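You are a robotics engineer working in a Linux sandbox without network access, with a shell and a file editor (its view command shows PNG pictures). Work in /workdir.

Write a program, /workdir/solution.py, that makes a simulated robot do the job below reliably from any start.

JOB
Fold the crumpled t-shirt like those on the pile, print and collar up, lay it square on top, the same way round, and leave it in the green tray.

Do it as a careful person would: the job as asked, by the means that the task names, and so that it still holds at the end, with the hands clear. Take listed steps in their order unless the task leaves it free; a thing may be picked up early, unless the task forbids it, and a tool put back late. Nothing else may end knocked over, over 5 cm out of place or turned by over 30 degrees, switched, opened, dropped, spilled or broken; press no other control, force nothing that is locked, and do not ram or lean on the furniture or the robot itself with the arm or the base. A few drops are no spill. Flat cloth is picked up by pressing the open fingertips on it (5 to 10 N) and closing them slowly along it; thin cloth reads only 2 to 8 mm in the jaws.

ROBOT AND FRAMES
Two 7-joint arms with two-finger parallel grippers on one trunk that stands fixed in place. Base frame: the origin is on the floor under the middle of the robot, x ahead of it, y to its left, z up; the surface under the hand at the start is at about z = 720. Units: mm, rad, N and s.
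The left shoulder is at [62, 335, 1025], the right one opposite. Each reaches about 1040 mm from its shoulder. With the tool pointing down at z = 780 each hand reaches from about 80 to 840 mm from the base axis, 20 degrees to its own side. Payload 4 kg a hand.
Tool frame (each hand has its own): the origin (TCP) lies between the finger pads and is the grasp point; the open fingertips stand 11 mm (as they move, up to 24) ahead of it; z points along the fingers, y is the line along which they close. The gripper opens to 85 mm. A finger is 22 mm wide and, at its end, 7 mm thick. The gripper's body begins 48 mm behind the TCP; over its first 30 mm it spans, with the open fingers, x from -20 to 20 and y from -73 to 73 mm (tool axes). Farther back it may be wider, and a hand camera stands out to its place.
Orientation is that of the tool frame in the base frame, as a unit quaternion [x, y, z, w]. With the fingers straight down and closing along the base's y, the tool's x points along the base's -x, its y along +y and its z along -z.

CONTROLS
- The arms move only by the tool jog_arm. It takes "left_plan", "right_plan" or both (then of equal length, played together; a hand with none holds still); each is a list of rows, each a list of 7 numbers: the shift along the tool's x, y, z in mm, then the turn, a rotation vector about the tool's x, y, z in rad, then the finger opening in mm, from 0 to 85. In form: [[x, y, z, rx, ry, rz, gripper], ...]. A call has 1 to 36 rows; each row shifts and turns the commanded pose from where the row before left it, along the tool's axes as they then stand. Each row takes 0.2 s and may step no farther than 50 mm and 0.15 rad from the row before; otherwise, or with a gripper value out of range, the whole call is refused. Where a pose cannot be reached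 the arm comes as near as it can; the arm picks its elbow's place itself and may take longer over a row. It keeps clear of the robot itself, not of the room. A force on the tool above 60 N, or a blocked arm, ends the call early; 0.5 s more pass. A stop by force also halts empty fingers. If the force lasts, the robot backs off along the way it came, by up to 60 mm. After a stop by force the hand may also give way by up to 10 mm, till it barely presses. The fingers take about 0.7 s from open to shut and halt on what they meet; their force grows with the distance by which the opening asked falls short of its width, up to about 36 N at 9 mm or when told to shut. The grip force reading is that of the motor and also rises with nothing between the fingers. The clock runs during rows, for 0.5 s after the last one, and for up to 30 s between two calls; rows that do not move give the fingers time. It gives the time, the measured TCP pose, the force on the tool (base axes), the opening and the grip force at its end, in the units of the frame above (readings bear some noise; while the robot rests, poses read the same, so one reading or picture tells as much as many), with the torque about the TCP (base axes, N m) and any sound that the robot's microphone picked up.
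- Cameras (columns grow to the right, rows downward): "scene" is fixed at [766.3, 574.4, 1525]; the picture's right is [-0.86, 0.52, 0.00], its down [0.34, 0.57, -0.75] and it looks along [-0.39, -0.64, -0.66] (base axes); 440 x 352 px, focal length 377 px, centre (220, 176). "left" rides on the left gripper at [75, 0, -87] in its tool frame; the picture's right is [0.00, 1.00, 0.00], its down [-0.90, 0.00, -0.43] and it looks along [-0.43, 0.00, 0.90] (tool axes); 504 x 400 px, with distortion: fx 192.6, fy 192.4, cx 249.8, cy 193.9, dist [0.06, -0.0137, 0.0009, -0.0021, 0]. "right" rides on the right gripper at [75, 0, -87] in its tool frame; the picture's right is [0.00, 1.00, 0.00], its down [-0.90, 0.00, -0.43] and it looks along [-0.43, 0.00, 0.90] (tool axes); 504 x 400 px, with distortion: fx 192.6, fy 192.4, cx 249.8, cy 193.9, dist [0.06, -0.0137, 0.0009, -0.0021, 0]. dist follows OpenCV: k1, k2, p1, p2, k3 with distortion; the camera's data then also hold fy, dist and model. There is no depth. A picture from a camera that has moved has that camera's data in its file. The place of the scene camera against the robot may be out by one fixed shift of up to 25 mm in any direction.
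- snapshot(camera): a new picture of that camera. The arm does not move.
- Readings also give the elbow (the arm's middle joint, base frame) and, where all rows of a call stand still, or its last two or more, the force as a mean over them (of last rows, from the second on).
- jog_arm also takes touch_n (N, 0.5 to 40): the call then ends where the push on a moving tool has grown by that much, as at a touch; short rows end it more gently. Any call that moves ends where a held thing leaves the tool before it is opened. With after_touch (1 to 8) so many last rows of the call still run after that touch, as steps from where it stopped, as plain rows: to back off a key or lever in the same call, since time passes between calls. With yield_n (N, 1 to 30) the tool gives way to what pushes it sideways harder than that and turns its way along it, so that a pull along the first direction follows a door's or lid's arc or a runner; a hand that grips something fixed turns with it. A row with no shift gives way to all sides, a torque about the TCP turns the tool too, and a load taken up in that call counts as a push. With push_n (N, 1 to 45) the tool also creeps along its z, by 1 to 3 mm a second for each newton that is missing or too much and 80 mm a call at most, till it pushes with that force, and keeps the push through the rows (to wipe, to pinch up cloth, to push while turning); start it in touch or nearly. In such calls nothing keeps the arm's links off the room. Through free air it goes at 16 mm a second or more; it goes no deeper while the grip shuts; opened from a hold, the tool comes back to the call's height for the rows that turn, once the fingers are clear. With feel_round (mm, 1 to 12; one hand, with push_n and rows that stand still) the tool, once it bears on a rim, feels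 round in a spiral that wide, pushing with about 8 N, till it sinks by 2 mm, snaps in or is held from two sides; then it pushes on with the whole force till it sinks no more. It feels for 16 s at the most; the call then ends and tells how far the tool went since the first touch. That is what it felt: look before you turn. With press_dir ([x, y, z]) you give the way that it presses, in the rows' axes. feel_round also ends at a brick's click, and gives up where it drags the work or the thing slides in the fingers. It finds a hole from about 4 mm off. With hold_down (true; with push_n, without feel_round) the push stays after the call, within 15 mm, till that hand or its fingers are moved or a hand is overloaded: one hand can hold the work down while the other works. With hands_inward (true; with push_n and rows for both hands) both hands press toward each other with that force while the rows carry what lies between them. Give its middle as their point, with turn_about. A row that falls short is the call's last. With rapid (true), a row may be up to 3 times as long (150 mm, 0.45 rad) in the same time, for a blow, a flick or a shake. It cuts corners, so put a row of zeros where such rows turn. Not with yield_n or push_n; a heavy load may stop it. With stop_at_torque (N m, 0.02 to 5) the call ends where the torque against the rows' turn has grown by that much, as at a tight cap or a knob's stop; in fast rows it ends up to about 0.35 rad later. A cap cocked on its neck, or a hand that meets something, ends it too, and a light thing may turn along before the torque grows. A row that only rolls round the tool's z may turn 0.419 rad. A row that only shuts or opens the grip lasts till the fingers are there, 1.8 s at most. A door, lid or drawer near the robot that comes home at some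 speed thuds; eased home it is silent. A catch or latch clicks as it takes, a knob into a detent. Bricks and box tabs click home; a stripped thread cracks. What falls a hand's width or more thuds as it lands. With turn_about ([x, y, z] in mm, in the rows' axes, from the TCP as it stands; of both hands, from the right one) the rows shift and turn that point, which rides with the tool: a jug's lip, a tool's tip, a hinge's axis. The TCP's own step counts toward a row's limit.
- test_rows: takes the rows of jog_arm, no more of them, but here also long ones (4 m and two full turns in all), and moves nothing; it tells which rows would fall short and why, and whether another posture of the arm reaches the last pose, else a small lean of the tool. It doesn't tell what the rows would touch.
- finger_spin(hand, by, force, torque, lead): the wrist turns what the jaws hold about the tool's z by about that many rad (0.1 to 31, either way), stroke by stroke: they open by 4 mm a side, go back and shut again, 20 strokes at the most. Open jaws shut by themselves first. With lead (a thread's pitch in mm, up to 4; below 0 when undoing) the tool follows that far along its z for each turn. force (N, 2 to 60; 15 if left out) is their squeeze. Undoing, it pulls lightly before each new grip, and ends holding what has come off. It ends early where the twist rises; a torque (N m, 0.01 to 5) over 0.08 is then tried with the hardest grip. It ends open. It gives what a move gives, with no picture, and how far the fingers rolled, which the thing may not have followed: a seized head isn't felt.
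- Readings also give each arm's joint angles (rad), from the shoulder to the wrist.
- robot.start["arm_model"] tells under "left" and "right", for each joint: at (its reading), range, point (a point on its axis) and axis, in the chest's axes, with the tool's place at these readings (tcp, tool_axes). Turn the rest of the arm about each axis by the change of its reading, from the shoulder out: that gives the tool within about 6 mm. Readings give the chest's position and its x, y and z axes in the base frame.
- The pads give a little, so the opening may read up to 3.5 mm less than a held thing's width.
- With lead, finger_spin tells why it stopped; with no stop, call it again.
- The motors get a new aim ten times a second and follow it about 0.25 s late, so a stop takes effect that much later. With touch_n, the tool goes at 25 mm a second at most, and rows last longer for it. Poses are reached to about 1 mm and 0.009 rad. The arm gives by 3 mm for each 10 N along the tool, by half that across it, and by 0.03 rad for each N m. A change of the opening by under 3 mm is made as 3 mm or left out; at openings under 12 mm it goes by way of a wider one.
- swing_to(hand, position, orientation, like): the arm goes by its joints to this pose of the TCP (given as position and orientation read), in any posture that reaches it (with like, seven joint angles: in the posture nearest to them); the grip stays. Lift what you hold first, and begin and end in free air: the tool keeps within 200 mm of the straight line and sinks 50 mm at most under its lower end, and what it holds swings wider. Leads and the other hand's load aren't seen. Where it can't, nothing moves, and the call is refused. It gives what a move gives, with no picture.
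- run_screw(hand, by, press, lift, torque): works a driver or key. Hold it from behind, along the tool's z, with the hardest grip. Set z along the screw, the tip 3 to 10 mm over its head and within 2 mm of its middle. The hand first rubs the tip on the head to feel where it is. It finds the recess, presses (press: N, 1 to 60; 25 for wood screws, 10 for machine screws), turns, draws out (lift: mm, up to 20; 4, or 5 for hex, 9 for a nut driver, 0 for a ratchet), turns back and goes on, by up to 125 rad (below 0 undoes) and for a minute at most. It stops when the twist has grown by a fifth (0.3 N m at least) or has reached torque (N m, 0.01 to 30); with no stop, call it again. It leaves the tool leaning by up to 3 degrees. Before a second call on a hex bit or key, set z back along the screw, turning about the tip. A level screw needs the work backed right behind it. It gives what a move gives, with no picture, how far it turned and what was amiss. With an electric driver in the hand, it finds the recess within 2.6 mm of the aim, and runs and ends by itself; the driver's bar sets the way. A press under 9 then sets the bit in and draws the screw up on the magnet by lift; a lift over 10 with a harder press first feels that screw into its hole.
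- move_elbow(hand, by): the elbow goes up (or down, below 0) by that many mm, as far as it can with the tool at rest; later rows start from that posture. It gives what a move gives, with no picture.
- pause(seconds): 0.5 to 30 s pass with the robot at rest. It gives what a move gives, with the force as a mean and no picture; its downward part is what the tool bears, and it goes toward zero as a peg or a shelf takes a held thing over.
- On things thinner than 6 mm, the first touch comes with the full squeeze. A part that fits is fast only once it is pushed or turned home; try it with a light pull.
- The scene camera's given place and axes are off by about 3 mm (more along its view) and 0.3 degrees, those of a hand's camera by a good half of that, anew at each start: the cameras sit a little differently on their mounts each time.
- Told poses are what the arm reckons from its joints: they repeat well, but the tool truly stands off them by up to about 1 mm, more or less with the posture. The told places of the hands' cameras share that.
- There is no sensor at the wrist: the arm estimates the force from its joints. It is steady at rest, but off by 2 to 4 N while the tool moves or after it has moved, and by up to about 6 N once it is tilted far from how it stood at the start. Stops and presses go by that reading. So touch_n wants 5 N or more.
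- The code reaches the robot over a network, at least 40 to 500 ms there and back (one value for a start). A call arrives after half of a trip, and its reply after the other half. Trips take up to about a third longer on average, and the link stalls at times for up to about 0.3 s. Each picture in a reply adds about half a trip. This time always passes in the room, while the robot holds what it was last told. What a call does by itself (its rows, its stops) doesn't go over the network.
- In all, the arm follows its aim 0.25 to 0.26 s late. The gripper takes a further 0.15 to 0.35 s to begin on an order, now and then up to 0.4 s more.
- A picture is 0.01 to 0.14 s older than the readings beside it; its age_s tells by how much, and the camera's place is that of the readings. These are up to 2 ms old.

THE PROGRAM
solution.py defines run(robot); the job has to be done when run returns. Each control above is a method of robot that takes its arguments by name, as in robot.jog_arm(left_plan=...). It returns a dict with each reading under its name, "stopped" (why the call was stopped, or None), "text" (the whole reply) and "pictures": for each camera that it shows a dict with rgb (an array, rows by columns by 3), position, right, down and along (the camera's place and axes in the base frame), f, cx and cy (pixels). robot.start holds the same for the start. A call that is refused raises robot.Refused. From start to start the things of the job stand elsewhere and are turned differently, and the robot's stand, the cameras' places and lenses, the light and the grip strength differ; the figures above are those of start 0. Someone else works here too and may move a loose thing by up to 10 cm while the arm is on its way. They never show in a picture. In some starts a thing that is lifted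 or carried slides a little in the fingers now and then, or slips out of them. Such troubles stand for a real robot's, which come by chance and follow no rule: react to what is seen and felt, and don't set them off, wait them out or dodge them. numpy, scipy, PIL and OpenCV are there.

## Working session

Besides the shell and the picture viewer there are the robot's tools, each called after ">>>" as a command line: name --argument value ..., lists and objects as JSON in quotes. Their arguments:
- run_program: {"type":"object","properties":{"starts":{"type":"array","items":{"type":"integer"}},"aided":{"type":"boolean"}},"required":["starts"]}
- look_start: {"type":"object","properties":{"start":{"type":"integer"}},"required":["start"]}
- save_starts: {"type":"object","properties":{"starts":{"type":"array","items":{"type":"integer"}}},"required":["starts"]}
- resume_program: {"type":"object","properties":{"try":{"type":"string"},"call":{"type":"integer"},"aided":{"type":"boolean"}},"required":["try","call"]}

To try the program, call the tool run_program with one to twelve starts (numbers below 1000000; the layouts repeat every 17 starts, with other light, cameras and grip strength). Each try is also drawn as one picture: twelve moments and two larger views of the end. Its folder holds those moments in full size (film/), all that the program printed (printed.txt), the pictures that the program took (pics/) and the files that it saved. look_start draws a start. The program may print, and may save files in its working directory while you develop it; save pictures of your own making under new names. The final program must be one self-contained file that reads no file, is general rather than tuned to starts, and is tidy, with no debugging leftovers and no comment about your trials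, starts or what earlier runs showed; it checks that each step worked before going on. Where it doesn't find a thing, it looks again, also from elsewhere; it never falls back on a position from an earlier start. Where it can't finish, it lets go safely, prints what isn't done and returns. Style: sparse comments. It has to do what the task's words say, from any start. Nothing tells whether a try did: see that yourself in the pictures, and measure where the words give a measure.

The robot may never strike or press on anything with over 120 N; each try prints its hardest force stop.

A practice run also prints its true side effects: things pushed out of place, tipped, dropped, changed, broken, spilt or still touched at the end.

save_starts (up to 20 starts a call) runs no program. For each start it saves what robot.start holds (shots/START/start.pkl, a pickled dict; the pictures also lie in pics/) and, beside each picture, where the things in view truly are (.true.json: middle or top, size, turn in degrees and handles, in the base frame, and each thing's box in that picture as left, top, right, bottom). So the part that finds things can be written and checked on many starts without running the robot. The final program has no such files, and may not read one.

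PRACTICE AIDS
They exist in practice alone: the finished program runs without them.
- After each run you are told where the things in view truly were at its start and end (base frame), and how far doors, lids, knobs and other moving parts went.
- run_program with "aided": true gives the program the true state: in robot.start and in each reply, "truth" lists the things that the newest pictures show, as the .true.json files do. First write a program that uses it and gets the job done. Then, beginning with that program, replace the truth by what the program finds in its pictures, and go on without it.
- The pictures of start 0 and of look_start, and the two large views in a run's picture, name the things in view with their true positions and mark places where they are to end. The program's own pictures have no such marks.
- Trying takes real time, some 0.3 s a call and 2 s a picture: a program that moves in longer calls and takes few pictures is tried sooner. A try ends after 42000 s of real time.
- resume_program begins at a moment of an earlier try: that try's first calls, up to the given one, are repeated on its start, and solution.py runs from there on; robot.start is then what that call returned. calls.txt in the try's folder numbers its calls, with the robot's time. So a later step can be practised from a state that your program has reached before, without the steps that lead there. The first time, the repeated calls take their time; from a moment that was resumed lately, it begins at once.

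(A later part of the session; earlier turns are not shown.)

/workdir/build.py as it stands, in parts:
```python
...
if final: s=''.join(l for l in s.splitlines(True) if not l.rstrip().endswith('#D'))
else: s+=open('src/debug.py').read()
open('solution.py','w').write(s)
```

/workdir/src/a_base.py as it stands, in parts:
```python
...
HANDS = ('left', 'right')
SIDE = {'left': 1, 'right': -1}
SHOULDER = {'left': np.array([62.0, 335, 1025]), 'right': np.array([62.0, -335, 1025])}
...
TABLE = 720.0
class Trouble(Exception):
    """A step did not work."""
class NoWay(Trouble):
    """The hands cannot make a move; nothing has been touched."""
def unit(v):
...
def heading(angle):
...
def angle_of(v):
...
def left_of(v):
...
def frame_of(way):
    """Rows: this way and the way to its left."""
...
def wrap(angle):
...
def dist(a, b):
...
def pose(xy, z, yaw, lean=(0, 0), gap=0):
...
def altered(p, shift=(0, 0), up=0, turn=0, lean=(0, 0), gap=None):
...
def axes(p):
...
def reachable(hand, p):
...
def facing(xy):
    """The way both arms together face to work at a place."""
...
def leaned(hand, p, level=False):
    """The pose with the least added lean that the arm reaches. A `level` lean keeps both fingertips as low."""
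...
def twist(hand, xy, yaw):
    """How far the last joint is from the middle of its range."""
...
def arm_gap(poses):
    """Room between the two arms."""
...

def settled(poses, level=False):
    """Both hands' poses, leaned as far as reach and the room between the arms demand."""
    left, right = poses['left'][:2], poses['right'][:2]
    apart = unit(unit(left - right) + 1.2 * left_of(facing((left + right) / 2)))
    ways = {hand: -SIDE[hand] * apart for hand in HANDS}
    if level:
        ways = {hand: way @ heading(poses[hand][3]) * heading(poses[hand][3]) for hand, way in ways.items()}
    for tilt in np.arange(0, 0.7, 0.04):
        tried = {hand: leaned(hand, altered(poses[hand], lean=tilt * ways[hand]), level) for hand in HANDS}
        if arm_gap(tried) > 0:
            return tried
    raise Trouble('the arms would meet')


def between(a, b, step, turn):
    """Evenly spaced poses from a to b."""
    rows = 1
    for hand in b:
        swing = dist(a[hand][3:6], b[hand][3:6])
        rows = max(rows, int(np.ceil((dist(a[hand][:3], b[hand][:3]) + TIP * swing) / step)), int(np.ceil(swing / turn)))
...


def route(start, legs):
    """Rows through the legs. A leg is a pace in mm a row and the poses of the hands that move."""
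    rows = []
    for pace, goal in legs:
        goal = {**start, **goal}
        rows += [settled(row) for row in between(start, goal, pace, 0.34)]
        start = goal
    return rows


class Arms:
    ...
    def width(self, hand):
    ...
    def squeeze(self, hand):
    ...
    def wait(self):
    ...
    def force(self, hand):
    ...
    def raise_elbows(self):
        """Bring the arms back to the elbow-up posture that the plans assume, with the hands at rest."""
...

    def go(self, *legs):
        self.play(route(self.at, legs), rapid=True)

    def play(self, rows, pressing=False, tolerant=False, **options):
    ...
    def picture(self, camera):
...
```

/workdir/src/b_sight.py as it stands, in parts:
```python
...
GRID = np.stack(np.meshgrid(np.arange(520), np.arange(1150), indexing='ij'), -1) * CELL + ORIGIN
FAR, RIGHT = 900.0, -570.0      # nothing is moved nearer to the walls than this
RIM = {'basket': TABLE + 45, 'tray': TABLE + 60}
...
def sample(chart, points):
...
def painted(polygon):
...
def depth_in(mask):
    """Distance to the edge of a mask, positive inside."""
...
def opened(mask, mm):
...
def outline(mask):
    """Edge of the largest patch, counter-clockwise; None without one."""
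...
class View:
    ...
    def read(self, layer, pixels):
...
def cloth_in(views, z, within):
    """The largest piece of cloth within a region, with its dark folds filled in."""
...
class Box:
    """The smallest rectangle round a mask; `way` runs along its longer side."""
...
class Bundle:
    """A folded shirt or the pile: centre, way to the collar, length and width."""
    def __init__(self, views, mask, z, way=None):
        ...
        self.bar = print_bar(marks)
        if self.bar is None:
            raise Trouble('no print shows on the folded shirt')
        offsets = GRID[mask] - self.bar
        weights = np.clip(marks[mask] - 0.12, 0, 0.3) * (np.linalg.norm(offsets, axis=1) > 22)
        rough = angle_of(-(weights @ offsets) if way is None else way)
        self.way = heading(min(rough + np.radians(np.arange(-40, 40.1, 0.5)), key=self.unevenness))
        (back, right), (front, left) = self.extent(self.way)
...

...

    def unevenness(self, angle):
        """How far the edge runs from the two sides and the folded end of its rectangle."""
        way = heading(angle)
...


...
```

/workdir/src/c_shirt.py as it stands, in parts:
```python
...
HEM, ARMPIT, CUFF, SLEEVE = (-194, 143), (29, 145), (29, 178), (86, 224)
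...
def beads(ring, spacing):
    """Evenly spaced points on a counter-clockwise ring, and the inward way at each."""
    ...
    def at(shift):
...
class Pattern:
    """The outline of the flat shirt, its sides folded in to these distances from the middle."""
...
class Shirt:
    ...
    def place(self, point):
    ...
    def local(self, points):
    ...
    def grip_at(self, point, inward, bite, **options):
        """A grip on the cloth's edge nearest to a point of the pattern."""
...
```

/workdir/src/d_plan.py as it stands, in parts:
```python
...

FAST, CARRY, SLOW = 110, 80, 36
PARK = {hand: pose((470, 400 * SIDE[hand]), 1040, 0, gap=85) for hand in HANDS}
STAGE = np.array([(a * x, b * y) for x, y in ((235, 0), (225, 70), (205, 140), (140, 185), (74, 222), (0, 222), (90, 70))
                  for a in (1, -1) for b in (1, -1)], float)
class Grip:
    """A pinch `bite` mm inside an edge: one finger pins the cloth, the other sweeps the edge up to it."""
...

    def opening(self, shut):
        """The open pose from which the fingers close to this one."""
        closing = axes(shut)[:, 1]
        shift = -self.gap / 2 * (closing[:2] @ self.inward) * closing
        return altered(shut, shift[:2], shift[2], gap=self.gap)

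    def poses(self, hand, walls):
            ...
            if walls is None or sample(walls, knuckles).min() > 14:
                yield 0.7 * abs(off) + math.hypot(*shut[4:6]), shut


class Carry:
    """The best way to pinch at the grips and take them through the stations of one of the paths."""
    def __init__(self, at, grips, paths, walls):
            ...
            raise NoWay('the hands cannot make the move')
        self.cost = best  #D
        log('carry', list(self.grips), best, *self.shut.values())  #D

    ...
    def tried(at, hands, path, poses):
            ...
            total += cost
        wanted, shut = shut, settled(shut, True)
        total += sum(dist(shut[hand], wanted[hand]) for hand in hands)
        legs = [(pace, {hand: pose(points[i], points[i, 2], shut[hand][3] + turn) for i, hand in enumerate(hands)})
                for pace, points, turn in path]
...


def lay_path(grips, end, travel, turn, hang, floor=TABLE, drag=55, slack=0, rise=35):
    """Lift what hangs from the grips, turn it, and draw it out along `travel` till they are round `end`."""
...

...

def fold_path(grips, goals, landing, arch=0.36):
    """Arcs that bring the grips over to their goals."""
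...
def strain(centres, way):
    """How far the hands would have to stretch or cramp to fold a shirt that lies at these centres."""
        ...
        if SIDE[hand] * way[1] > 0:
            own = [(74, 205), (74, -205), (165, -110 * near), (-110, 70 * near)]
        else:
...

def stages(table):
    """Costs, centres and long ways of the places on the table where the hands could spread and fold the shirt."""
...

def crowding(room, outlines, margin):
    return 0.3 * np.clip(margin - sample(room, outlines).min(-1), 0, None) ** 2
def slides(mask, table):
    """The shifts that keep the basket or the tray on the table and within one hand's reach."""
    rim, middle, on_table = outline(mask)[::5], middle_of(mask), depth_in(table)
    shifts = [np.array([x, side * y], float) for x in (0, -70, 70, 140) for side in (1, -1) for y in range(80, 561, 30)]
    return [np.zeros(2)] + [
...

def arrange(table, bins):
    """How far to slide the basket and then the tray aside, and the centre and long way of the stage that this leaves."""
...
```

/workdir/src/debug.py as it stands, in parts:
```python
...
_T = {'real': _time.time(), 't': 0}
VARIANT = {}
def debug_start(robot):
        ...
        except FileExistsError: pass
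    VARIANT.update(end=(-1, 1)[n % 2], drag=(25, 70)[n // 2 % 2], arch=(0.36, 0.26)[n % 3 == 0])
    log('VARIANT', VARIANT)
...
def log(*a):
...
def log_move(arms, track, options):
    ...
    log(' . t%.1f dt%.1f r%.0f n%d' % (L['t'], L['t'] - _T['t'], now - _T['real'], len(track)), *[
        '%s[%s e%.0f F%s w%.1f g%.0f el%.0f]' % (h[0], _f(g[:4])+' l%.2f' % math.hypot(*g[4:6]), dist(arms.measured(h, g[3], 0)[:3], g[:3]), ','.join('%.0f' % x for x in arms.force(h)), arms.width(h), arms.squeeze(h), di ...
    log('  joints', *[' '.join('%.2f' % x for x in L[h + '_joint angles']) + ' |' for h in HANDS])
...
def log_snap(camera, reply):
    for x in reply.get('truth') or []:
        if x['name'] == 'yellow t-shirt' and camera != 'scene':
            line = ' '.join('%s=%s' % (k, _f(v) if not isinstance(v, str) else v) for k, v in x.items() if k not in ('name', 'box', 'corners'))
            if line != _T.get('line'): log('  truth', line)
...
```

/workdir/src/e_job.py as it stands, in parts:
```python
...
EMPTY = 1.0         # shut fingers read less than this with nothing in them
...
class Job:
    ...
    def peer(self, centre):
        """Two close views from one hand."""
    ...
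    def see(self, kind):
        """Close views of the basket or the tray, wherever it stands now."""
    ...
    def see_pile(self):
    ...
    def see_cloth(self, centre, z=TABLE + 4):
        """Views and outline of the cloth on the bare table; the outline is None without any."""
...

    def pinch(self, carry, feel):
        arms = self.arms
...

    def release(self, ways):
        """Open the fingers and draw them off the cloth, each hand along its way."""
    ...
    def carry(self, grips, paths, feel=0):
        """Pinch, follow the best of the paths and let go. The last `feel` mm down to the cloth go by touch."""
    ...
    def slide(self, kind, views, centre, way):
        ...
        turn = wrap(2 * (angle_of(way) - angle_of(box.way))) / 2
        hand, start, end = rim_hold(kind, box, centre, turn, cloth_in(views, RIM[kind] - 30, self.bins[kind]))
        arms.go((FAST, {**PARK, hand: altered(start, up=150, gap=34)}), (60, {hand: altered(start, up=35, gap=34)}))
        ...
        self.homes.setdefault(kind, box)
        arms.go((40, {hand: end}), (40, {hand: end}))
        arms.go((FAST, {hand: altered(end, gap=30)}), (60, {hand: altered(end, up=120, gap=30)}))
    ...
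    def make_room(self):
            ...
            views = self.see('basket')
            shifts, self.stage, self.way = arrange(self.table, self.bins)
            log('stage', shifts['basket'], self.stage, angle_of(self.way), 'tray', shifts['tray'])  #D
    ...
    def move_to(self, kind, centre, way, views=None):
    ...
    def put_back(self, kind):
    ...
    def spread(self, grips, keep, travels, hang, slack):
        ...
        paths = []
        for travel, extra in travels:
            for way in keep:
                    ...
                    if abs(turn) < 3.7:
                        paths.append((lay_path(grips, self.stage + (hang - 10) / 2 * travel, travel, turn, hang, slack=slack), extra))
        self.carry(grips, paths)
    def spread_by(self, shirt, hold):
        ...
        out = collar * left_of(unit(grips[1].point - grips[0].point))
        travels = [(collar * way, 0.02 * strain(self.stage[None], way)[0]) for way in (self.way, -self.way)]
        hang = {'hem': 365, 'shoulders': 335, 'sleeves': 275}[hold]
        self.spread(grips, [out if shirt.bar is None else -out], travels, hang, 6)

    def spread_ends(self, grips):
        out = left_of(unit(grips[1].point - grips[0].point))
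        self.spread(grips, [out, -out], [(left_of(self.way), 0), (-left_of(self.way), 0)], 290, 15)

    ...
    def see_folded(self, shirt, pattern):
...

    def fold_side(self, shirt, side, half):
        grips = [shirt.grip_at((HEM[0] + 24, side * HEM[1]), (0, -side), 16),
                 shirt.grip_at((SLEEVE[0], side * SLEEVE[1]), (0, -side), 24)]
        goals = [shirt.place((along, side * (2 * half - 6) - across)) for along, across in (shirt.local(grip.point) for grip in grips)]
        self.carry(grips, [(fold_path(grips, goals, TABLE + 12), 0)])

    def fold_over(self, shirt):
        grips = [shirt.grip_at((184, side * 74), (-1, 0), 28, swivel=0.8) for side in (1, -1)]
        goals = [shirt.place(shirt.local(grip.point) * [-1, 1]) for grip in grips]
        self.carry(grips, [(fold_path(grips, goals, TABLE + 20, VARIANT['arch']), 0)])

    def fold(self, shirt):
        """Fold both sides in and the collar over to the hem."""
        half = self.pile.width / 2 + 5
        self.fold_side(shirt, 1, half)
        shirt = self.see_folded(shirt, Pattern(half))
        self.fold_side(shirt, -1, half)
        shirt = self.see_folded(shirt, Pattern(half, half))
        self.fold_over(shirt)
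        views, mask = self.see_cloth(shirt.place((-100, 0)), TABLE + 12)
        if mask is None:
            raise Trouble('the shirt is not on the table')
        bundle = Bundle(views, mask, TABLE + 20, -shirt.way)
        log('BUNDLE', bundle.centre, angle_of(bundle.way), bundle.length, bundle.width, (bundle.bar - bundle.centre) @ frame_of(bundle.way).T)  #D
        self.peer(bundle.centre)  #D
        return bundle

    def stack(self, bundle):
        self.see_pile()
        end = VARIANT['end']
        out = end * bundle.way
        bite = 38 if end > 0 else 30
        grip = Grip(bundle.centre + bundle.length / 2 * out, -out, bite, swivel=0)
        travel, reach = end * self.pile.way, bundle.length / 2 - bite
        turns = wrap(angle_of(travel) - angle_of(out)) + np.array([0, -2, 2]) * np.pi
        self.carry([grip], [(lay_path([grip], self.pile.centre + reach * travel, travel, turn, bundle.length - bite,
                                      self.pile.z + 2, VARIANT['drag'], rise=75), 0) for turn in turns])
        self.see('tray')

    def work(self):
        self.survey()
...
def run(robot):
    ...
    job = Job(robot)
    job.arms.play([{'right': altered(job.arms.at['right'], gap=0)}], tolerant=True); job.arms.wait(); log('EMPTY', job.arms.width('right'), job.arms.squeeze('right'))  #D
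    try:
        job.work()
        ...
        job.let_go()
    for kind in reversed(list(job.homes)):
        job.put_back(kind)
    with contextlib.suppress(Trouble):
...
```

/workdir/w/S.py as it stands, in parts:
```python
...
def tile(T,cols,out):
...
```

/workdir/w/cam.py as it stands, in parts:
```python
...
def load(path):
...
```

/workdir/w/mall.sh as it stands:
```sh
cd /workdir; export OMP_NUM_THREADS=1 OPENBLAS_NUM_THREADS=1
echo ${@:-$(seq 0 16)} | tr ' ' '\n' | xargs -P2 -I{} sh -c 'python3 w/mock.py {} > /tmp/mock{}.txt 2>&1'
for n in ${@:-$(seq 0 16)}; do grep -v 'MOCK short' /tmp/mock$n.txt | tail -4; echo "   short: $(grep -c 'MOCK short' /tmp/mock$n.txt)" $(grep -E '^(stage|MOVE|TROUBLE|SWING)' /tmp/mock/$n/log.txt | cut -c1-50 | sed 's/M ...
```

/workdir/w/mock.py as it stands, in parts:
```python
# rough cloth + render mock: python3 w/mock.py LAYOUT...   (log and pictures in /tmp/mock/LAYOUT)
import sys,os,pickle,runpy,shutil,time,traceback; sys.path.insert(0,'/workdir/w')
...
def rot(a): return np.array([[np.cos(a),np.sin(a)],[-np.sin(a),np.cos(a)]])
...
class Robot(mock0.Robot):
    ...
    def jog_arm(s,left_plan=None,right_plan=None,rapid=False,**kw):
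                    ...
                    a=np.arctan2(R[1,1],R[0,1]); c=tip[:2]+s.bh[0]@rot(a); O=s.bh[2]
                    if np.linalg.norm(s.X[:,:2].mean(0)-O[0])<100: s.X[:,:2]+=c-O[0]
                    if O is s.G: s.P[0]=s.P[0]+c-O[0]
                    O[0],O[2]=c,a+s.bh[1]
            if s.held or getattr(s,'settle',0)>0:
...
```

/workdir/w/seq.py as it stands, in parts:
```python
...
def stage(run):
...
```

```bash
cd /workdir; mkdir -p old/v2; cp src/*.py old/v2/; python3 - <<'EOF'
import re
def sub(f,a,b,n=1):
    s=open(f).read(); assert s.count(a)>=1,(f,a); open(f,'w').write(s.replace(a,b) if n==0 else s.replace(a,b,n))
def between(f,a,b,new):
    s=open(f).read(); i=s.index(a); j=s.index(b,i) if b else len(s); open(f,'w').write(s[:i]+new+s[j:])
A,B,C,D,E='src/a_base.py','src/b_sight.py','src/c_shirt.py','src/d_plan.py','src/e_job.py'
between(A,'def settled(','def between(','''def settled(poses, firm=None):
    """Both hands' poses, leaned as far as reach and the room between the arms demand. A firm hand does not give way."""
    left, right = poses['left'][:2], poses['right'][:2]
    apart = unit(unit(left - right) + 1.2 * left_of(facing((left + right) / 2)))
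    for tilt in np.arange(0, 0.9 if firm else 0.7, 0.04):
        tried = {hand: leaned(hand, altered(poses[hand], lean=-SIDE[hand] * (hand != firm) * tilt * apart)) for hand in HANDS}
        if arm_gap(tried) > 0:
            return tried
    raise Trouble('the arms would meet')


''')
sub(A,'def route(start, legs):','def route(start, legs, firm):')
sub(A,'settled(row) for row','settled(row, firm) for row')
sub(A,'''    def go(self, *legs):
        self.play(route(self.at, legs), rapid=True)''','''    def go(self, *legs, firm=None):
        self.play(route(self.at, legs, firm), rapid=True)''')

sub(B,'''        if self.bar is None:
            raise Trouble('no print shows on the folded shirt')
        offsets = GRID[mask] - self.bar
        weights = np.clip(marks[mask] - 0.12, 0, 0.3) * (np.linalg.norm(offsets, axis=1) > 22)
        rough = angle_of(-(weights @ offsets) if way is None else way)
        self.way = heading(min(rough + np.radians''','''        if way is None:
            if self.bar is None:
                raise Trouble('no print shows on the folded shirt')
            offsets = GRID[mask] - self.bar
            way = -(np.clip(marks[mask] - 0.12, 0, 0.3) * (np.linalg.norm(offsets, axis=1) > 22)) @ offsets
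        self.way = heading(min(angle_of(way) + np.radians''')
sub(B,'''    def unevenness(self''','''    def grips(self, end, bite):
        """Grips at the two corners of the collar end (1) or the folded end (-1)."""
        frame, corners = frame_of(end * self.way), np.array([1, -1]) * (self.width / 2 - 20)
        along, across = frame @ (self.edge - self.centre).T
        reach = np.mean([along[np.abs(across - corner) < 10].max() for corner in corners])
        return [Grip(self.centre + (reach, corner) @ frame, -frame[0], bite, swivel=0) for corner in corners]

    def unevenness(self''')

sub(D,"yield 0.7 * abs(off) + math.hypot(*shut[4:6]), shut","yield 0.7 * abs(off) + 2 * math.hypot(*shut[4:6]), shut")
sub(D,'''        wanted, shut = shut, settled(shut, True)
        total += sum(dist(shut[hand], wanted[hand]) for hand in hands)
''','''        total += 0.5 * max(dist(p, shut[other]) for hand in hands for other, p in settled(shut, hand).items())
''')
between(D,'def lay_path(','def fold_path(','''def lay_path(grips, end, travel, turn, hang, floor=TABLE, drag=55, slack=0, rise=35, pace=CARRY):
    """Lift what hangs from the grips, turn it, and draw it out along `travel` till they are round `end`."""
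    points = np.array([grip.point for grip in grips])
    middle = points.mean(0)
    spread = points - middle
    taut = spread * (1 + slack / max(dist(points[0], points[-1]), 1))
    start, top = end - (hang + drag) * travel, floor + hang + rise
    slow = 0.45 * pace

    def station(pace, centre, z, share, offsets=taut):
        return pace, np.column_stack([centre + offsets @ frame_of(heading(share * turn)), np.full(len(grips), z)]), share * turn

    path = [station(slow, middle, grips[0].z + 35, 0, spread), station(pace, middle, top, 0)]
    path += [station(pace, middle + k * (start - 20 * travel - middle), top, k) for k in (0.25, 0.5, 0.75, 1)]
    return path + [station(slow, start - 10 * travel, floor + hang + 10, 1),
                   station(slow, start + 0.3 * hang * travel, floor + 0.75 * hang, 1),
                   station(slow, end - 30 * travel, floor + 35, 1), station(slow, end, floor + 12, 1)]


def stack_paths(grips, bundle, centre, way, z):
    """Paths that lay the folded shirt, held at one end, on a pile with this centre, way to the collar and height."""
    end, face = VARIANT['end'], VARIANT['face']
    reach = (grips[0].point - bundle.centre) @ bundle.way
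    turns = wrap(angle_of(way) - angle_of(face * bundle.way)) + np.array([0, -2, 2]) * np.pi
    return [(lay_path(grips, centre + (reach + 3) * way, end * way, turn, bundle.length / 2 + abs(reach), z + 6,
                      drag=8 if end > 0 else 30, slack=4, rise=55, pace=50), 0) for turn in turns if abs(turn) < 3.7]


''')
sub(D,"FAST, CARRY, SLOW = 110, 80, 36","FAST, CARRY = 110, 80")
sub(D,"(-110, 70 * near)]","(-160, 70 * near)]")
between(D,'def stages(','def crowding(','''def stages(table, tray):
    """Costs, centres and ways to the collar of the places where the hands could spread and fold the shirt."""
    centres, on_table, found = np.mgrid[400:701:12, -300:421:12].reshape(2, -1).T, depth_in(table), []
    for angle in np.radians(np.arange(40, 141, 10)):
        way = np.sign(tray[1]) * heading(angle)
        cost = crowding(on_table, centres[:, None] + STAGE @ frame_of(way), 29) + strain(centres, way)
        cost += 70 * np.abs(angle - np.pi / 2 - np.arctan2(centres[:, 1], centres[:, 0]))
        cost += 0.03 * np.linalg.norm(centres - [510, 0], axis=1) + 0.25 * np.clip(np.abs(centres[:, 1]) - 100, 0, None)
        found.append(np.column_stack([cost, centres, np.tile(way, (len(cost), 1))]))
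    found = np.vstack(found)
    found = found[found[:, 0].argsort()[:4000]]
    return found[:, 0], found[:, 1:3], found[:, 3:]


''')
between(D,'def arrange(',None,'''def docks(table, bins, cloth, swing):
    """Costs, centres and turns of places for the tray within both hands' reach, beside the folded shirt.

    With the tray as it stands, the hands would have to turn the shirt by `swing`."""
    room = np.minimum.reduce([depth_in(table) + 10, -depth_in(bins['basket']) - 25, -depth_in(cloth) - 50])
    middle = Box(bins['tray']).centre
    rim, centres = beads(outline(bins['tray']), 25)[0] - middle, np.vstack([middle, np.mgrid[400:761:20, -420:421:20].reshape(2, -1).T])
    reach = np.max([np.linalg.norm(centres - shoulder[:2], axis=1) for shoulder in SHOULDER.values()], 0)
    base = 0.5 * np.clip(reach - 640, 0, None) + 0.02 * np.linalg.norm(centres - middle, axis=1) + 15 * (centres != middle).any(1)
    for turn in (0, 0.4, -0.4, 0.8, -0.8, 1.25, -1.25):
        swept = np.hstack([middle + k * (centres - middle)[:, None] + rim @ frame_of(heading(k * turn)) for k in np.linspace(0.15, 1, 8)])
        cost = base + crowding(room, swept, 0) + 25 * abs(turn) + 150 * max(abs(wrap(swing + turn)) - 1.7, 0)
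        yield cost.min(), centres[cost.argmin()], turn


def arrange(table, bins, pile):
    """How far to slide the basket and then the tray aside, and the centre and way of the stage that this leaves."""
    base, centres, ways = stages(table, pile.centre)
    outlines = centres[:, None] + STAGE[:, :1] * ways[:, None] + STAGE[:, 1:] * ways[:, None, ::-1] * [-1, 1]
    room, costs = {kind: -depth_in(mask) for kind, mask in bins.items()}, {}
    for kind, margin, effort in (('basket', 46, 15), ('tray', 54, 15)):
        costs[kind] = [(shift, crowding(room[kind], outlines - shift, margin) + effort * shift.any() + 0.03 * math.hypot(*shift))
                       for shift in slides(bins[kind], table)]
    rim, steps, options = outline(bins['basket'])[::8], np.linspace(0.25, 1, 4)[:, None, None], []
    for first, one in costs['basket']:
        if first.any() and sample(room['tray'], rim + steps * first).min() < 20:
            continue
        totals = [(base + one + other, second) for second, other in costs['tray']
                  if not second.any() or sample(room['tray'], rim + first - steps * second).min() >= 20]
        total, second = min(totals, key=lambda option: option[0].min())
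        options.append((total.min(), {'basket': first, 'tray': second}, centres[total.argmin()], ways[total.argmin()]))
    best = (np.inf,)
    for cost, shifts, centre, way in sorted(options, key=lambda option: option[0])[:30]:
        if cost < best[0]:
            moved = {kind: painted(outline(bins[kind]) + shift) for kind, shift in shifts.items()}
            bundle = painted(centre + np.array([(0, 90), (-195, 90), (-195, -90), (0, -90)]) @ frame_of(way))
            cost += min(dock[0] for dock in docks(table, moved, bundle, angle_of(pile.way) - angle_of(-way)))
            best = min(best, (cost, shifts, centre, way), key=lambda option: option[0])
    log('arrange', best[0], min(option[0] for option in options))  #D
    return best[1:]


def rim_hold(kind, box, centre, turn, heap):
    """The hand, and its poses on the rim as it slides a container to this centre and turns it."""
    off_cloth, options = -depth_in(heap), []
    shares = np.linspace(0, 1, 2 + int(abs(turn) / 0.14))
    for normal, half in zip((*frame_of(box.way), *-frame_of(box.way)), np.tile(box.size / 2, 2)):
        for along, hand in itertools.product((0, -35, 35, -70, 70), HANDS):
            arm = (half - 3) * normal + along * left_of(normal)
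            spots = np.array([box.centre + k * (centre - box.centre) + arm @ frame_of(heading(k * turn)) for k in shares])
            if sample(off_cloth, spots[0]) < 24 or spots[:, 0].max() > FAR - 60:
                continue
            for cost, p in Grip(spots[0], -normal, 0, RIM[kind] - 22, swivel=0).poses(hand, None):
                poses = [pose(spot, p[2], p[3] + k * turn, p[4:6] @ frame_of(heading(k * turn))) for k, spot in zip(shares, spots)]
                if all(reachable(hand, q) and twist(hand, q, q[3]) < 2.55 for q in poses):
                    lever = abs(arm @ left_of(unit(centre - box.centre)))
                    away = np.linalg.norm(spots - (450, 300 * SIDE[hand]), axis=1).max()
                    options.append((cost + 0.1 * abs(p[3]) + 0.003 * lever + 0.002 * away, hand, poses))
    if not options:
        raise NoWay(f'the {kind} cannot be slid there')
    return min(options, key=lambda option: option[0])[1:]
''')
sub(D,"for x in (0, -70, 70, 140) for side","for x in (0, -70, 70, 140, 210) for side")

between(E,'    def pinch(self','    def release(','''    def nip(self, opened, shut, feel):
        """Press the open fingers on the cloth and close them along it."""
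        arms = self.arms
        firm = next(iter(opened)) if len(opened) == 1 else None
        holding = {hand: altered(p, up=6) for hand, p in arms.at.items() if hand not in opened and p[6] == 0}
        arms.go((50, {**holding, **{hand: altered(p, up=feel or 30) for hand, p in opened.items()}}),
                *([] if feel else [(15, opened)]), firm=firm)
        if feel:
            arms.play([{hand: altered(p, up=-3) for hand, p in opened.items()}], touch_n=6)
        lifts = {hand: max(arms.at[hand][2] - p[2], 0) + np.clip((arms.force(hand)[2] - 6) / 3.3, 0, 15) for hand, p in opened.items()}
        arms.play(between(arms.at, {hand: altered(shut[hand], up=lift) for hand, lift in lifts.items()}, 5, 1), pressing=True, tolerant=True)
        for _ in range(2):
            if any(arms.width(hand) > 9 and arms.squeeze(hand) < 25 for hand in opened):
                arms.wait()
        log('pinched', *[arms.width(hand) for hand in opened], *[arms.squeeze(hand) for hand in opened])  #D

    def pinch(self, carry, feel):
        """Take the cloth at the grips: one hand after the other where both cannot stand upright, deeper after a miss."""
        arms, grips = self.arms, carry.grips
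        ready = {**carry.shut, **{hand: grip.opening(carry.shut[hand]) for hand, grip in grips.items()}}
        arms.go((FAST, {hand: altered(p, up=130 * (hand in grips)) for hand, p in ready.items()}))
        arms.raise_elbows()
        for hands in [list(grips)] if min(arm_gap(ready), arm_gap(carry.shut)) > 0 else [[hand] for hand in grips]:
            for deeper in (0, 7, 14):
                shut = {hand: altered(carry.shut[hand], deeper * grips[hand].inward, -deeper / 7) for hand in hands}
                if deeper:
                    arms.go((50, {hand: altered(arms.at[hand], up=30, gap=grips[hand].gap + deeper) for hand in hands}))
                self.nip({hand: grips[hand].opening(p, 1.5 * deeper) for hand, p in shut.items()}, shut, feel)
                hands = [hand for hand in hands if arms.width(hand) < EMPTY]
                if not hands:
                    break
            else:
                raise Trouble('a pinch came up empty')

''')
sub(D,'''    def opening(self, shut):
        """The open pose from which the fingers close to this one."""
        closing = axes(shut)[:, 1]
        shift = -self.gap / 2 * (closing[:2] @ self.inward) * closing
        return altered(shut, shift[:2], shift[2], gap=self.gap)''','''    def opening(self, shut, wider=0):
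        """The open pose from which the fingers close to this one."""
        closing, gap = axes(shut)[:, 1], self.gap + wider
        shift = -gap / 2 * (closing[:2] @ self.inward) * closing
        return altered(shut, shift[:2], shift[2], gap=gap)''')
sub(E,"hand, start, end = rim_hold(kind, box, centre, turn, cloth_in(views, RIM[kind] - 30, self.bins[kind]))",
 "hand, poses = rim_hold(kind, box, centre, turn, cloth_in(views, RIM[kind] - 15, self.bins[kind]))\n        start, end = poses[0], poses[-1]")
sub(E,"arms.go((40, {hand: end}), (40, {hand: end}))","arms.go(*[(40, {hand: p}) for p in poses[1:] + [end]], firm=hand)")
sub(E,"arrange(self.table, self.bins)","arrange(self.table, self.bins, self.pile)")
sub(E,"        travels = [(collar * way, 0.02 * strain(self.stage[None], way)[0]) for way in (self.way, -self.way)]\n","")
sub(E,"[out if shirt.bar is None else -out], travels, hang, 6)","[out if shirt.bar is None else -out], [collar * VARIANT['face'] * self.way], hang, 6)")
sub(E,"[(left_of(self.way), 0), (-left_of(self.way), 0)]","[left_of(self.way), -left_of(self.way)]")
sub(E,"for travel, extra in travels:","for travel in travels:")
sub(E,"slack=slack), extra))","slack=slack), 0))")
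between(E,'    def fold_side(','    def work(','''    def fold_side(self, shirt, side, half):
        grips = [shirt.grip_at((HEM[0] + 24, side * HEM[1]), (0, -side), 18),
                 shirt.grip_at((SLEEVE[0], side * SLEEVE[1]), (0, -side), 24)]
        goals = [shirt.place(shirt.local(grip.point) * [1, -1] + (0, side * (2 * half + taken_up))) for grip, taken_up in zip(grips, (4, 16))]
        self.carry(grips, [(fold_path(grips, goals, TABLE + 12), 0)])

    def fold_over(self, shirt):
        face = VARIANT['face']
        grips = [shirt.grip_at((184 if face > 0 else HEM[0], side * 70), (-face, 0), 28 if face > 0 else 22, swivel=0.4) for side in (1, -1)]
        goals = [shirt.place(shirt.local(grip.point) * [-1, 1] - (8, 0)) for grip in grips]
        self.carry(grips, [(fold_path(grips, goals, TABLE + 20, VARIANT['arch']), 0)])

    def see_bundle(self, centre, way):
        views, mask = self.see_cloth(centre, TABLE + 12)
        if mask is None:
            raise Trouble('the shirt is not on the table')
        bundle = Bundle(views, mask, TABLE + 20, way)
        log('BUNDLE', bundle.centre, angle_of(bundle.way), bundle.length, bundle.width, None if bundle.bar is None else (bundle.bar - bundle.centre) @ frame_of(bundle.way).T)  #D
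        return bundle

    def fold(self, shirt):
        """Fold both sides in and the collar over to the hem."""
        half = self.pile.width / 2 + 3
        self.fold_side(shirt, 1, half)
        shirt = self.see_folded(shirt, Pattern(half))
        self.fold_side(shirt, -1, half)
        shirt = self.see_folded(shirt, Pattern(half, half))
        self.fold_over(shirt)
        return self.see_bundle(shirt.place((-100 * VARIANT['face'], 0)), -VARIANT['face'] * shirt.way)

    # ---- stacking

    def bring_tray(self, bundle):
        """Slide the tray to where both hands can lay the folded shirt on the pile."""
        self.see_pile()
        box, grips, options = Box(self.bins['tray']), bundle.grips(VARIANT['end'], VARIANT['bite']), []
        for cost, centre, turn in docks(self.table, self.bins, bundle.mask, angle_of(self.pile.way) - angle_of(VARIANT['face'] * bundle.way)):
            with contextlib.suppress(NoWay):
                rim_hold('tray', box, centre, turn, self.pile.mask)
                paths = stack_paths(grips, bundle, centre, self.pile.way @ frame_of(heading(turn)), self.pile.z)
                options.append((cost + 100 * Carry(self.arms.at, grips, paths, None).cost, centre, turn))
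                log('dock', cost, centre, turn, options[-1][0])  #D
        if not options:
            raise Trouble('the tray cannot be brought within reach of both hands')
        _, centre, turn = min(options, key=lambda option: option[0])
        log('DOCK', centre, turn)  #D
        if turn or dist(centre, box.centre) > 15:
            self.move_to('tray', centre, box.way @ frame_of(heading(turn)))
            self.see_pile()

    def stack(self, bundle):
        self.bring_tray(bundle)
        bundle = self.see_bundle(bundle.centre, bundle.way)
        self.peer(bundle.centre)  #D
        grips = bundle.grips(VARIANT['end'], VARIANT['bite'])
        self.carry(grips, stack_paths(grips, bundle, self.pile.centre, self.pile.way, self.pile.z))
        log('STACKED')  #D
        self.see('tray')
        self.arms.picture('scene')  #D

''')
sub(E,"    for kind in reversed(list(job.homes)):\n        job.put_back(kind)","    for kind in ('tray', 'basket'):\n        if kind in job.homes:\n            job.put_back(kind)")
sub(E,"    job.arms.play([{'right': altered(job.arms.at['right'], gap=0)}], tolerant=True); job.arms.wait(); log('EMPTY', job.arms.width('right'), job.arms.squeeze('right'))  #D\n","")
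sub(D,"        self.cost = best  #D\n","        self.cost = best\n")
sub('src/debug.py',"VARIANT.update(end=(-1, 1)[n % 2], drag=(25, 70)[n // 2 % 2], arch=(0.36, 0.26)[n % 3 == 0])","VARIANT.update(end=(1, 1, -1)[n % 3], face=(1, -1)[n % 2], arch=0.3); VARIANT['bite'] = 36 if VARIANT['end'] > 0 else 30")
sub('src/debug.py',"('name', 'box', 'corners')","('name', 'box')")
sub('src/debug.py',"        if x['name'] == 'yellow t-shirt' and camera != 'scene':","        if x['name'].startswith('folded') and x['centre'][2] > 745 and _T.get('pile') != x['centre']: log('  truepile', x['centre'], x['yaw']); _T['pile'] = x['centre']\n        if x['name'] == 'yellow t-shirt':")
sub('src/debug.py',"' l%.2f' % math.hypot(*g[4:6]),","' l%.2f' % math.hypot(*g[4:6]),")
M='w/mock.py'
sub(M,"                    if np.linalg.norm(s.X[:,:2].mean(0)-O[0])<100: s.X[:,:2]+=c-O[0]\n                    if O is s.G: s.P[0]=s.P[0]+c-O[0]\n",
"                    da=a+s.bh[1]-O[2]\n                    if np.linalg.norm(s.X[:,:2].mean(0)-O[0])<100: s.X[:,:2]=c+(s.X[:,:2]-O[0])@rot(da)\n                    if O is s.G: s.P[0]=c+(s.P[0]-O[0])@rot(da); s.P[2]+=da\n")
sub('w/mall.sh',"stage|MOVE","VARIANT|arrange|DOCK|stage|MOVE")
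EOF
python3 build.py; rm -rf /tmp/variants; time bash w/mall.sh
```

```text
layout 0 sim 200 real 30 cloth in pile frame [-112.  -93.] [106.  73.] gap 116 basket off [0. 0.] [0. 0.] MB 229
   short: 0 VARIANT {'end': 1, 'face': 1, 'arch': 0.3, 'bite':,arrange 65 24,stage 70 200 460 0.00 -1.57 tray 0.00 0.00,tip,ends,shoulders,hem,DOCK 400 -200 0.40,
layout 1 sim 176 real 25 cloth in pile frame [-97. -71.] [116. 103.] gap 123 basket off [0. 0.] [0. 1.] MB 227
   short: 0 VARIANT {'end': 1, 'face': -1, 'arch': 0.3, 'bite',arrange 50 29,stage 0.00 0.00 460 24 -1.57 tray -70 -260,tip,ends,hem,DOCK 400 -220 1.25,
Not done: the hands cannot make the move.
layout 2 sim 167 real 22 cloth in pile frame [ 47. 459.] [281. 698.] gap 117 basket off [-0. -0.] [0. 0.] MB 227
   short: 0 VARIANT {'end': -1, 'face': 1, 'arch': 0.3, 'bite',arrange 115 26,stage 210 350 484 -108 -1.75 tray 0.00 0.00,tip,ends,shoulders,DOCK 400 -300 0.40,TROUBLE the hands cannot make the move,
Not done: the tray cannot be brought within reach of both hands.
layout 3 sim 157 real 21 cloth in pile frame [-113.  313.] [100. 523.] gap 102 basket off [-0.  0.] [0. 0.] MB 231
   short: 0 VARIANT {'end': 1, 'face': -1, 'arch': 0.3, 'bite',arrange 75 29,stage 70 140 460 -36 1.57 tray 70 170,tip,ends,shoulders,TROUBLE the tray cannot be brought within reach of,
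Not done: the shirt does not come to lie flat.
layout 4 sim 147 real 23 cloth in pile frame [-211.  260.] [-16. 673.] gap 160 basket off [-0.  1.] [0. 0.] MB 216
   short: 0 VARIANT {'end': 1, 'face': 1, 'arch': 0.3, 'bite':,arrange 51 27,stage 0.00 110 460 36 -1.57 tray 0.00 0.00,tip,ends,shoulders,ends,tip,ends,tip,TROUBLE the shirt does not come to lie flat,
Not done: the hands cannot make the move.
layout 5 sim 159 real 21 cloth in pile frame [-659.  -70.] [-430.  152.] gap 126 basket off [-0. -0.] [-0.  0.] MB 225
   short: 0 VARIANT {'end': -1, 'face': -1, 'arch': 0.3, 'bite,arrange 90 22,stage 0.00 110 520 -84 -1.75 tray 0.00 0.00,tip,ends,shoulders,DOCK 420 -220 -0.40,TROUBLE the hands cannot make the move,
layout 6 sim 182 real 24 cloth in pile frame [-106.  -83.] [131.  80.] gap 113 basket off [0. 0.] [0. 0.] MB 227
   short: 0 VARIANT {'end': 1, 'face': 1, 'arch': 0.3, 'bite':,arrange 109 78,stage 0.00 110 556 60 -1.57 tray 0.00 0.00,tip,ends,shoulders,DOCK 480 -160 0.80,
Not done: the tray cannot be brought within reach of both hands.
layout 7 sim 152 real 21 cloth in pile frame [110. 273.] [336. 501.] gap 114 basket off [-0.  1.] [0. 0.] MB 229
   short: 0 VARIANT {'end': 1, 'face': -1, 'arch': 0.3, 'bite',arrange 207 175,stage -70 350 568 96 -1.22 tray 0.00 0.00,tip,ends,shoulders,hem,TROUBLE the tray cannot be brought within reach of,
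layout 8 sim 192 real 26 cloth in pile frame [-107.  -85.] [134. 121.] gap 122 basket off [ 0. -0.] [-0.  0.] MB 227
   short: 0 VARIANT {'end': -1, 'face': 1, 'arch': 0.3, 'bite',arrange 96 64,stage 0.00 80 508 24 -1.57 tray 140 -80,tip,ends,shoulders,DOCK 420 -220 0.80,
Not done: the shirt does not come to lie flat.
layout 9 sim 149 real 23 cloth in pile frame [-649. -167.] [-241.   70.] gap 115 basket off [0. 0.] [0. 0.] MB 216
   short: 0 VARIANT {'end': 1, 'face': -1, 'arch': 0.3, 'bite',arrange 108 75,stage 140 260 556 36 -1.57 tray 0.00 0.00,tip,shoulders,hem,hem,hem,tip,ends,TROUBLE the shirt does not come to lie flat,
layout 10 sim 223 real 31 cloth in pile frame [-96. -85.] [110.  96.] gap 134 basket off [-0. -0.] [-0.  0.] MB 224
   short: 0 VARIANT {'end': 1, 'face': 1, 'arch': 0.3, 'bite':,arrange 126 78,stage 0.00 80 556 0.00 -1.57 tray 140 -140,tip,ends,tip,ends,shoulders,DOCK 460 -200 1.25,
Not done: the arms would meet.
layout 11 sim 147 real 22 cloth in pile frame [-409.  -84.] [ -5. 237.] gap 98 basket off [0. 0.] [-0. -0.] MB 224
   short: 0 VARIANT {'end': -1, 'face': -1, 'arch': 0.3, 'bite,arrange 52 31,stage 0.00 0.00 460 36 -1.57 tray 140 -200,tip,ends,tip,ends,shoulders,TROUBLE the arms would meet,
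layout 12 sim 188 real 27 cloth in pile frame [-108.  -89.] [89. 68.] gap 126 basket off [ 0. -0.] [-0.  1.] MB 227
   short: 0 VARIANT {'end': 1, 'face': 1, 'arch': 0.3, 'bite':,arrange 80 24,stage 70 260 472 0.00 -1.57 tray 0.00 0.00,tip,ends,shoulders,DOCK 400 -200 -1.25,
Not done: the arms would meet.
layout 13 sim 162 real 26 cloth in pile frame [-616.   31.] [-209.  331.] gap 121 basket off [ 0. -0.] [0. 0.] MB 227
   short: 0 VARIANT {'end': 1, 'face': -1, 'arch': 0.3, 'bite',arrange 209 161,stage 0.00 260 652 72 -1.57 tray 0.00 0.00,tip,ends,shoulders,ends,shoulders,hem,TROUBLE the arms would meet,
layout 14 sim 214 real 30 cloth in pile frame [-99. -85.] [124. 122.] gap 109 basket off [-1.  0.] [-1. -0.] MB 224
   short: 0 VARIANT {'end': -1, 'face': 1, 'arch': 0.3, 'bite',arrange 62 42,stage 0.00 140 460 72 -1.57 tray 0.00 0.00,tip,ends,shoulders,ends,shoulders,DOCK 440 -180 -0.40,
layout 15 sim 233 real 32 cloth in pile frame [-107.  -87.] [100.  66.] gap 115 basket off [0. 0.] [-0. -0.] MB 227
   short: 0 VARIANT {'end': 1, 'face': -1, 'arch': 0.3, 'bite',arrange 135 61,stage 0.00 260 556 -48 -1.57 tray 0.00 0.00,tip,ends,shoulders,hem,ends,shoulders,DOCK 460 -240 1.25,
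Not done: the shirt does not come to lie flat.
Not done: the basket is not back in its place.
layout 16 sim 181 real 25 cloth in pile frame [-480.  369.] [-135.  640.] gap 119 basket off [ 1. -0.] [0. 0.] MB 212
   short: 0 VARIANT {'end': 1, 'face': 1, 'arch': 0.3, 'bite':,arrange 77 46,stage 0.00 230 496 24 -1.57 tray 0.00 0.00,tip,ends,tip,ends,shoulders,hem,hem,TROUBLE the shirt does not come to lie flat,TROUBLE the basket did not go where it was slid,TROUBLE the basket did not go where it was slid,TROUBLE the basket did not go where it was slid,
real	3m47.177s
user	7m4.398s
sys	0m3.389s
```

```bash
cd /workdir; for n in 2 3 5 7 11 13; do echo "== $n"; grep -v joints /tmp/mock/$n/log.txt | grep -v '^ \. ' | awk '/^FOLDED/{f++} f>=2' | cut -c1-150 | head -24; done; grep -v joints /tmp/mock/11/log.txt | grep -B4 'would meet' | cut -c1-200
```

```text
== 2
FOLDED 0.85 474 -123 -1.76 flaw 11
carry ['right', 'left'] 0.61 381 -262 720 -0.19 0.00 0.00 0.00 510 -293 720 -0.19 0.00 0.00 0.00
pinched 3 0
pinched 3 0
carried 3 3
BUNDLE 490 -19 1.39 167 197 32 -11
pile 671 -720 2.30 191 174 764 10 0.34
carry ['left', 'right'] 0.85 558 -86 720 -0.18 0.00 0.00 0.00 404 -58 720 -0.18 0.00 0.00 0.00
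dock 90 400 -360 0 175
carry ['left', 'right'] 0.55 558 -86 720 -0.18 0.00 0.00 0.00 404 -58 720 -0.18 0.00 0.00 0.00
dock 75 400 -300 0.40 129
carry ['left', 'right'] 0.81 558 -86 720 -0.18 0.00 0.00 0.00 404 -58 720 -0.18 0.00 0.00 0.00
dock 96 400 -340 -0.40 177
carry ['right', 'left'] 0.41 404 -58 720 -0.18 0.00 0.00 0.00 558 -86 720 -0.18 0.00 0.00 0.00
dock 93 400 -320 -0.80 134
carry ['right', 'left'] 0.40 404 -58 720 -0.18 0.00 0.00 0.00 558 -86 720 -0.18 0.00 0.00 0.00
dock 113 400 -340 -1.25 152
DOCK 400 -300 0.40
slid tray 0.16 -0.08 0.00
pile 405 -307 2.71 190 173 764 10 -0.14
BUNDLE 490 -18 1.39 167 197 32 -11
TROUBLE the hands cannot make the move
slid tray -0.02 0.13 0.01
slid basket -0.09 -0.15 -0.00
== 3
FOLDED 0.80 468 -74 -1.81 flaw 16
carry ['left', 'right'] 0.21 568 70 720 -0.24 0.00 0.00 0.00 440 109 720 2.90 0.00 0.00 0.00
ELBOW right 69
pinched 3 0
pinched 3 0
carried 3 3
BUNDLE 448 -177 -1.80 180 179 None
pile 690 375 -1.99 189 174 764 10 -0.07
TROUBLE the tray cannot be brought within reach of both hands
slid tray 0.24 0.39 0.00
slid basket 0.14 0.19 0.02
== 5
FOLDED 0.93 533 -57 1.45 flaw 10
carry ['left', 'right'] 0.55 444 -220 720 -0.12 0.00 0.00 0.00 585 -231 720 -0.12 0.00 0.00 0.00
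pinched 3 0
pinched 3 0
carried 3 3
BUNDLE 543 43 1.48 175 176 None
pile 698 -484 0.37 190 173 764 10 0.20
carry ['left', 'right'] 0.76 606 -18 720 -0.09 0.00 0.00 0.00 470 -6.59 720 -0.09 0.00 0.00 0.00
dock 51 420 -220 -0.40 127
carry ['left', 'right'] 0.78 606 -18 720 -0.09 0.00 0.00 0.00 470 -6.59 720 -0.09 0.00 0.00 0.00
dock 67 440 -240 -0.80 145
carry ['right', 'left'] 2.17 470 -6.59 720 -0.09 0.00 0.00 0.00 606 -18 720 3.05 0.00 0.00 0.00
dock 272 400 -260 1.25 489
carry ['left', 'right'] 0.88 606 -18 720 -0.09 0.00 0.00 0.00 470 -6.59 720 -0.09 0.00 0.00 0.00
dock 102 440 -300 -1.25 191
DOCK 420 -220 -0.40
slid tray -0.26 -0.76 0.00
pile 413 -217 -0.03 191 173 764 11 0.05
BUNDLE 543 44 1.47 175 176 None
TROUBLE the hands cannot make the move
slid tray -0.10 0.37 0.00
slid basket -0.05 -0.25 0.00
== 7
FOLDED 0.81 570 80 1.98 flaw 16
carry ['left', 'right'] 0.59 577 -96 720 -2.73 0.00 0.00 0.00 702 -47 720 0.41 0.00 0.00 0.00
ELBOW left 45
pinched 3 0
pinched 3 0
carried 3 3
BUNDLE 525 171 1.98 174 173 None
pile 753 -350 2.57 189 173 764 10 0.25
TROUBLE the tray cannot be brought within reach of both hands
slid basket 0.04 0.44 0.00
== 11
FOLDED 0.92 463 57 1.57 flaw 11
carry ['right', 'left'] 0.57 531 -110 720 0.00 0.00 0.00 0.00 395 -116 720 0.00 0.00 0.00 0.00
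pinched 3 0
TROUBLE the arms would meet
slid tray -0.44 -0.57 -0.00
== 13
FOLDED 0.92 656 65 1.56 flaw 11
carry ['left', 'right'] 1.21 583 -108 720 -0.01 0.00 0.00 0.00 722 -104 720 -0.01 0.00 0.00 0.00
TROUBLE the arms would meet
slid basket 0.39 0.44 0.00
 . t127.6 dt2.3 r0 n5 l[531 -131 850 0.00 l0.20 e0 F0,0,0 w42.0 g0 el56] r[395 -137 850 0.00 l0.20 e0 F0,0,0 w42.0 g0 el23] 
 . t129.3 dt1.7 r0 n5 l[531 -131 850 0.00 l0.20 e0 F0,0,0 w42.0 g0 el56] r[395 -137 720 0.00 l0.00 e0 F0,0,0 w42.0 g0 el16] 
 . t131.0 dt1.7 r0 n5 r[395 -116 720 0.00 l0.00 e0 F0,0,0 w3.0 g0 el16] 
pinched 3 0
TROUBLE the arms would meet
```

```bash
cd /workdir; python3 - <<'EOF'
import pickle
s=pickle.load(open('shots/17/start.pkl','rb'))
m=s['arm_model']['left']
print(m.keys() if hasattr(m,'keys') else m)
for k,v in m.items(): print(k,v)
EOF
cat w/mock0.py | head -70; grep -h -A1 'l\[.* 720 .*\] r\[.* 720\|r\[.* 720 .*\] l\[.* 720' runs/008*/log.txt | grep joints | awk '{print $8, $16}' | sort -n | sed -n '1,3p;$p'
```

```text
import sys,pickle,json,runpy,os,copy; sys.path.insert(0,'/workdir/w')
from kin import *
class Robot:
    class Refused(Exception): pass
    def __init__(s,n):
        s.start=pickle.load(open(f'/workdir/shots/{n}/start.pkl','rb')); s.K={h:Kin(s.start,h) for h in ('left','right')}; s.q={h:s.K[h].at for h in s.K}
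        s.truth=sum([json.load(open(f'/workdir/shots/{n}/pics/000_{c}.true.json'))['things'] for c in ('scene','left','right')],[])
        s.start['truth']=s.truth; s.t=0; s.w={'left':85,'right':85}
    def reply(s):
        L={'t':round(s.t,1),'stopped':None,'text':'','pictures':{}}
        for h in s.K:
            p,R,P,_=s.K[h].fk(s.q[h]); L.update({h+'_position':p.round(1).tolist(),h+'_orientation':Rot.from_matrix(R).as_quat().tolist(),h+'_contact_force':[0,0,0],h+'_width':max(4,s.w[h]),h+'_grip_force':0,h+'_joint angles':s.q[h].tolist(),h+'_elbow':P[3].tolist()})
        return L
    def jog_arm(s,left_plan=None,right_plan=None,rapid=False,**kw):
        if left_plan and right_plan: assert len(left_plan)==len(right_plan)
        for h,P in (('left',left_plan),('right',right_plan)):
            if not P: continue
            assert len(P)<=36; json.dumps(P)
            p,R,_,_=s.K[h].fk(s.q[h]); k=3 if rapid else 1; worst=0
            for r in P:
                assert np.linalg.norm(r[:3])<=50*k and np.linalg.norm(r[3:6])<=(.419 if abs(r[3])+abs(r[4])<1e-9 and k==1 else .15*k) and 0<=r[6]<=85,r
                p=p+R@np.array(r[:3]); R=R@rv(r[3:6]); s.q[h],e,a,_=s.K[h].ik(s.q[h],p,R,6); worst=max(worst,e+300*a); s.w[h]=r[6]
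            if worst>3: print('MOCK short',h,round(worst),p.round(),s.q[h].round(2))
        s.t+=.2*len(left_plan or right_plan)+.7
        return s.reply()
    def move_elbow(s,hand,by):
        K=s.K[hand]; q=s.q[hand]; p,R,P,A=K.fk(q); z0=P[3,2]
        for _ in range(60):
            p0,_,P,A=K.fk(q); J=np.vstack([np.cross(A,p0-P).T/300,A.T]); n=np.linalg.svd(J)[2][-1]
            c=[K.ik(q+d*n,p,R,2)[0] for d in (.03,-.03)]; z=[K.fk(x)[2][3,2] for x in c]
            if max(z)<=P[3,2] or P[3,2]>z0+by: break
            q=c[int(np.argmax(z))]
        s.q[hand]=q; s.t+=1.5; return s.reply()
    def swing_to(s,hand,position,orientation,like):
        json.dumps([position,orientation,like]); s.q[hand]=s.K[hand].ik(np.array(like),np.array(position),Rot.from_quat(orientation).as_matrix(),60)[0]; s.t+=4; return s.reply()
    def pause(s,seconds): s.t+=seconds; return s.reply()
    def snapshot(s,camera):
        s.t+=.3
        x=[t for t in s.truth if t['name']=='yellow t-shirt']
        h=max(s.K,key=lambda h:(s.w[h]<10,s.K[h].fk(s.q[h])[0][2])); p=s.K[h].fk(s.q[h])[0]
        for t in x:
            if s.w[h]<10: t['own_corners']=(p+np.array([[30,40,-200],[0,-40,-250],[0,0,-300],[-40,0,-280]])).tolist()
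            else: t['own_corners']=[[400,150,724],[400,-150,724],[700,-200,724],[700,200,724]]
        return {'stopped':None,'text':'','pictures':{camera:s.start['pictures'][camera]},'truth':s.truth}
if __name__=='__main__':
    os.makedirs('/tmp/mock',exist_ok=True); os.chdir('/tmp/mock')
    for n in sys.argv[1:]:
        r=Robot(int(n)); runpy.run_path('/workdir/solution.py')['run'](r); print('start',n,'mock time',round(r.t,1))
-2.86 -1.55
-2.71 -1.47
-2.71 -1.55
2.19 -2.20Traceback (most recent call last):
  File "<stdin>", line 2, in <module>
FileNotFoundError: [Errno 2] No such file or directory: 'shots/17/start.pkl'
```

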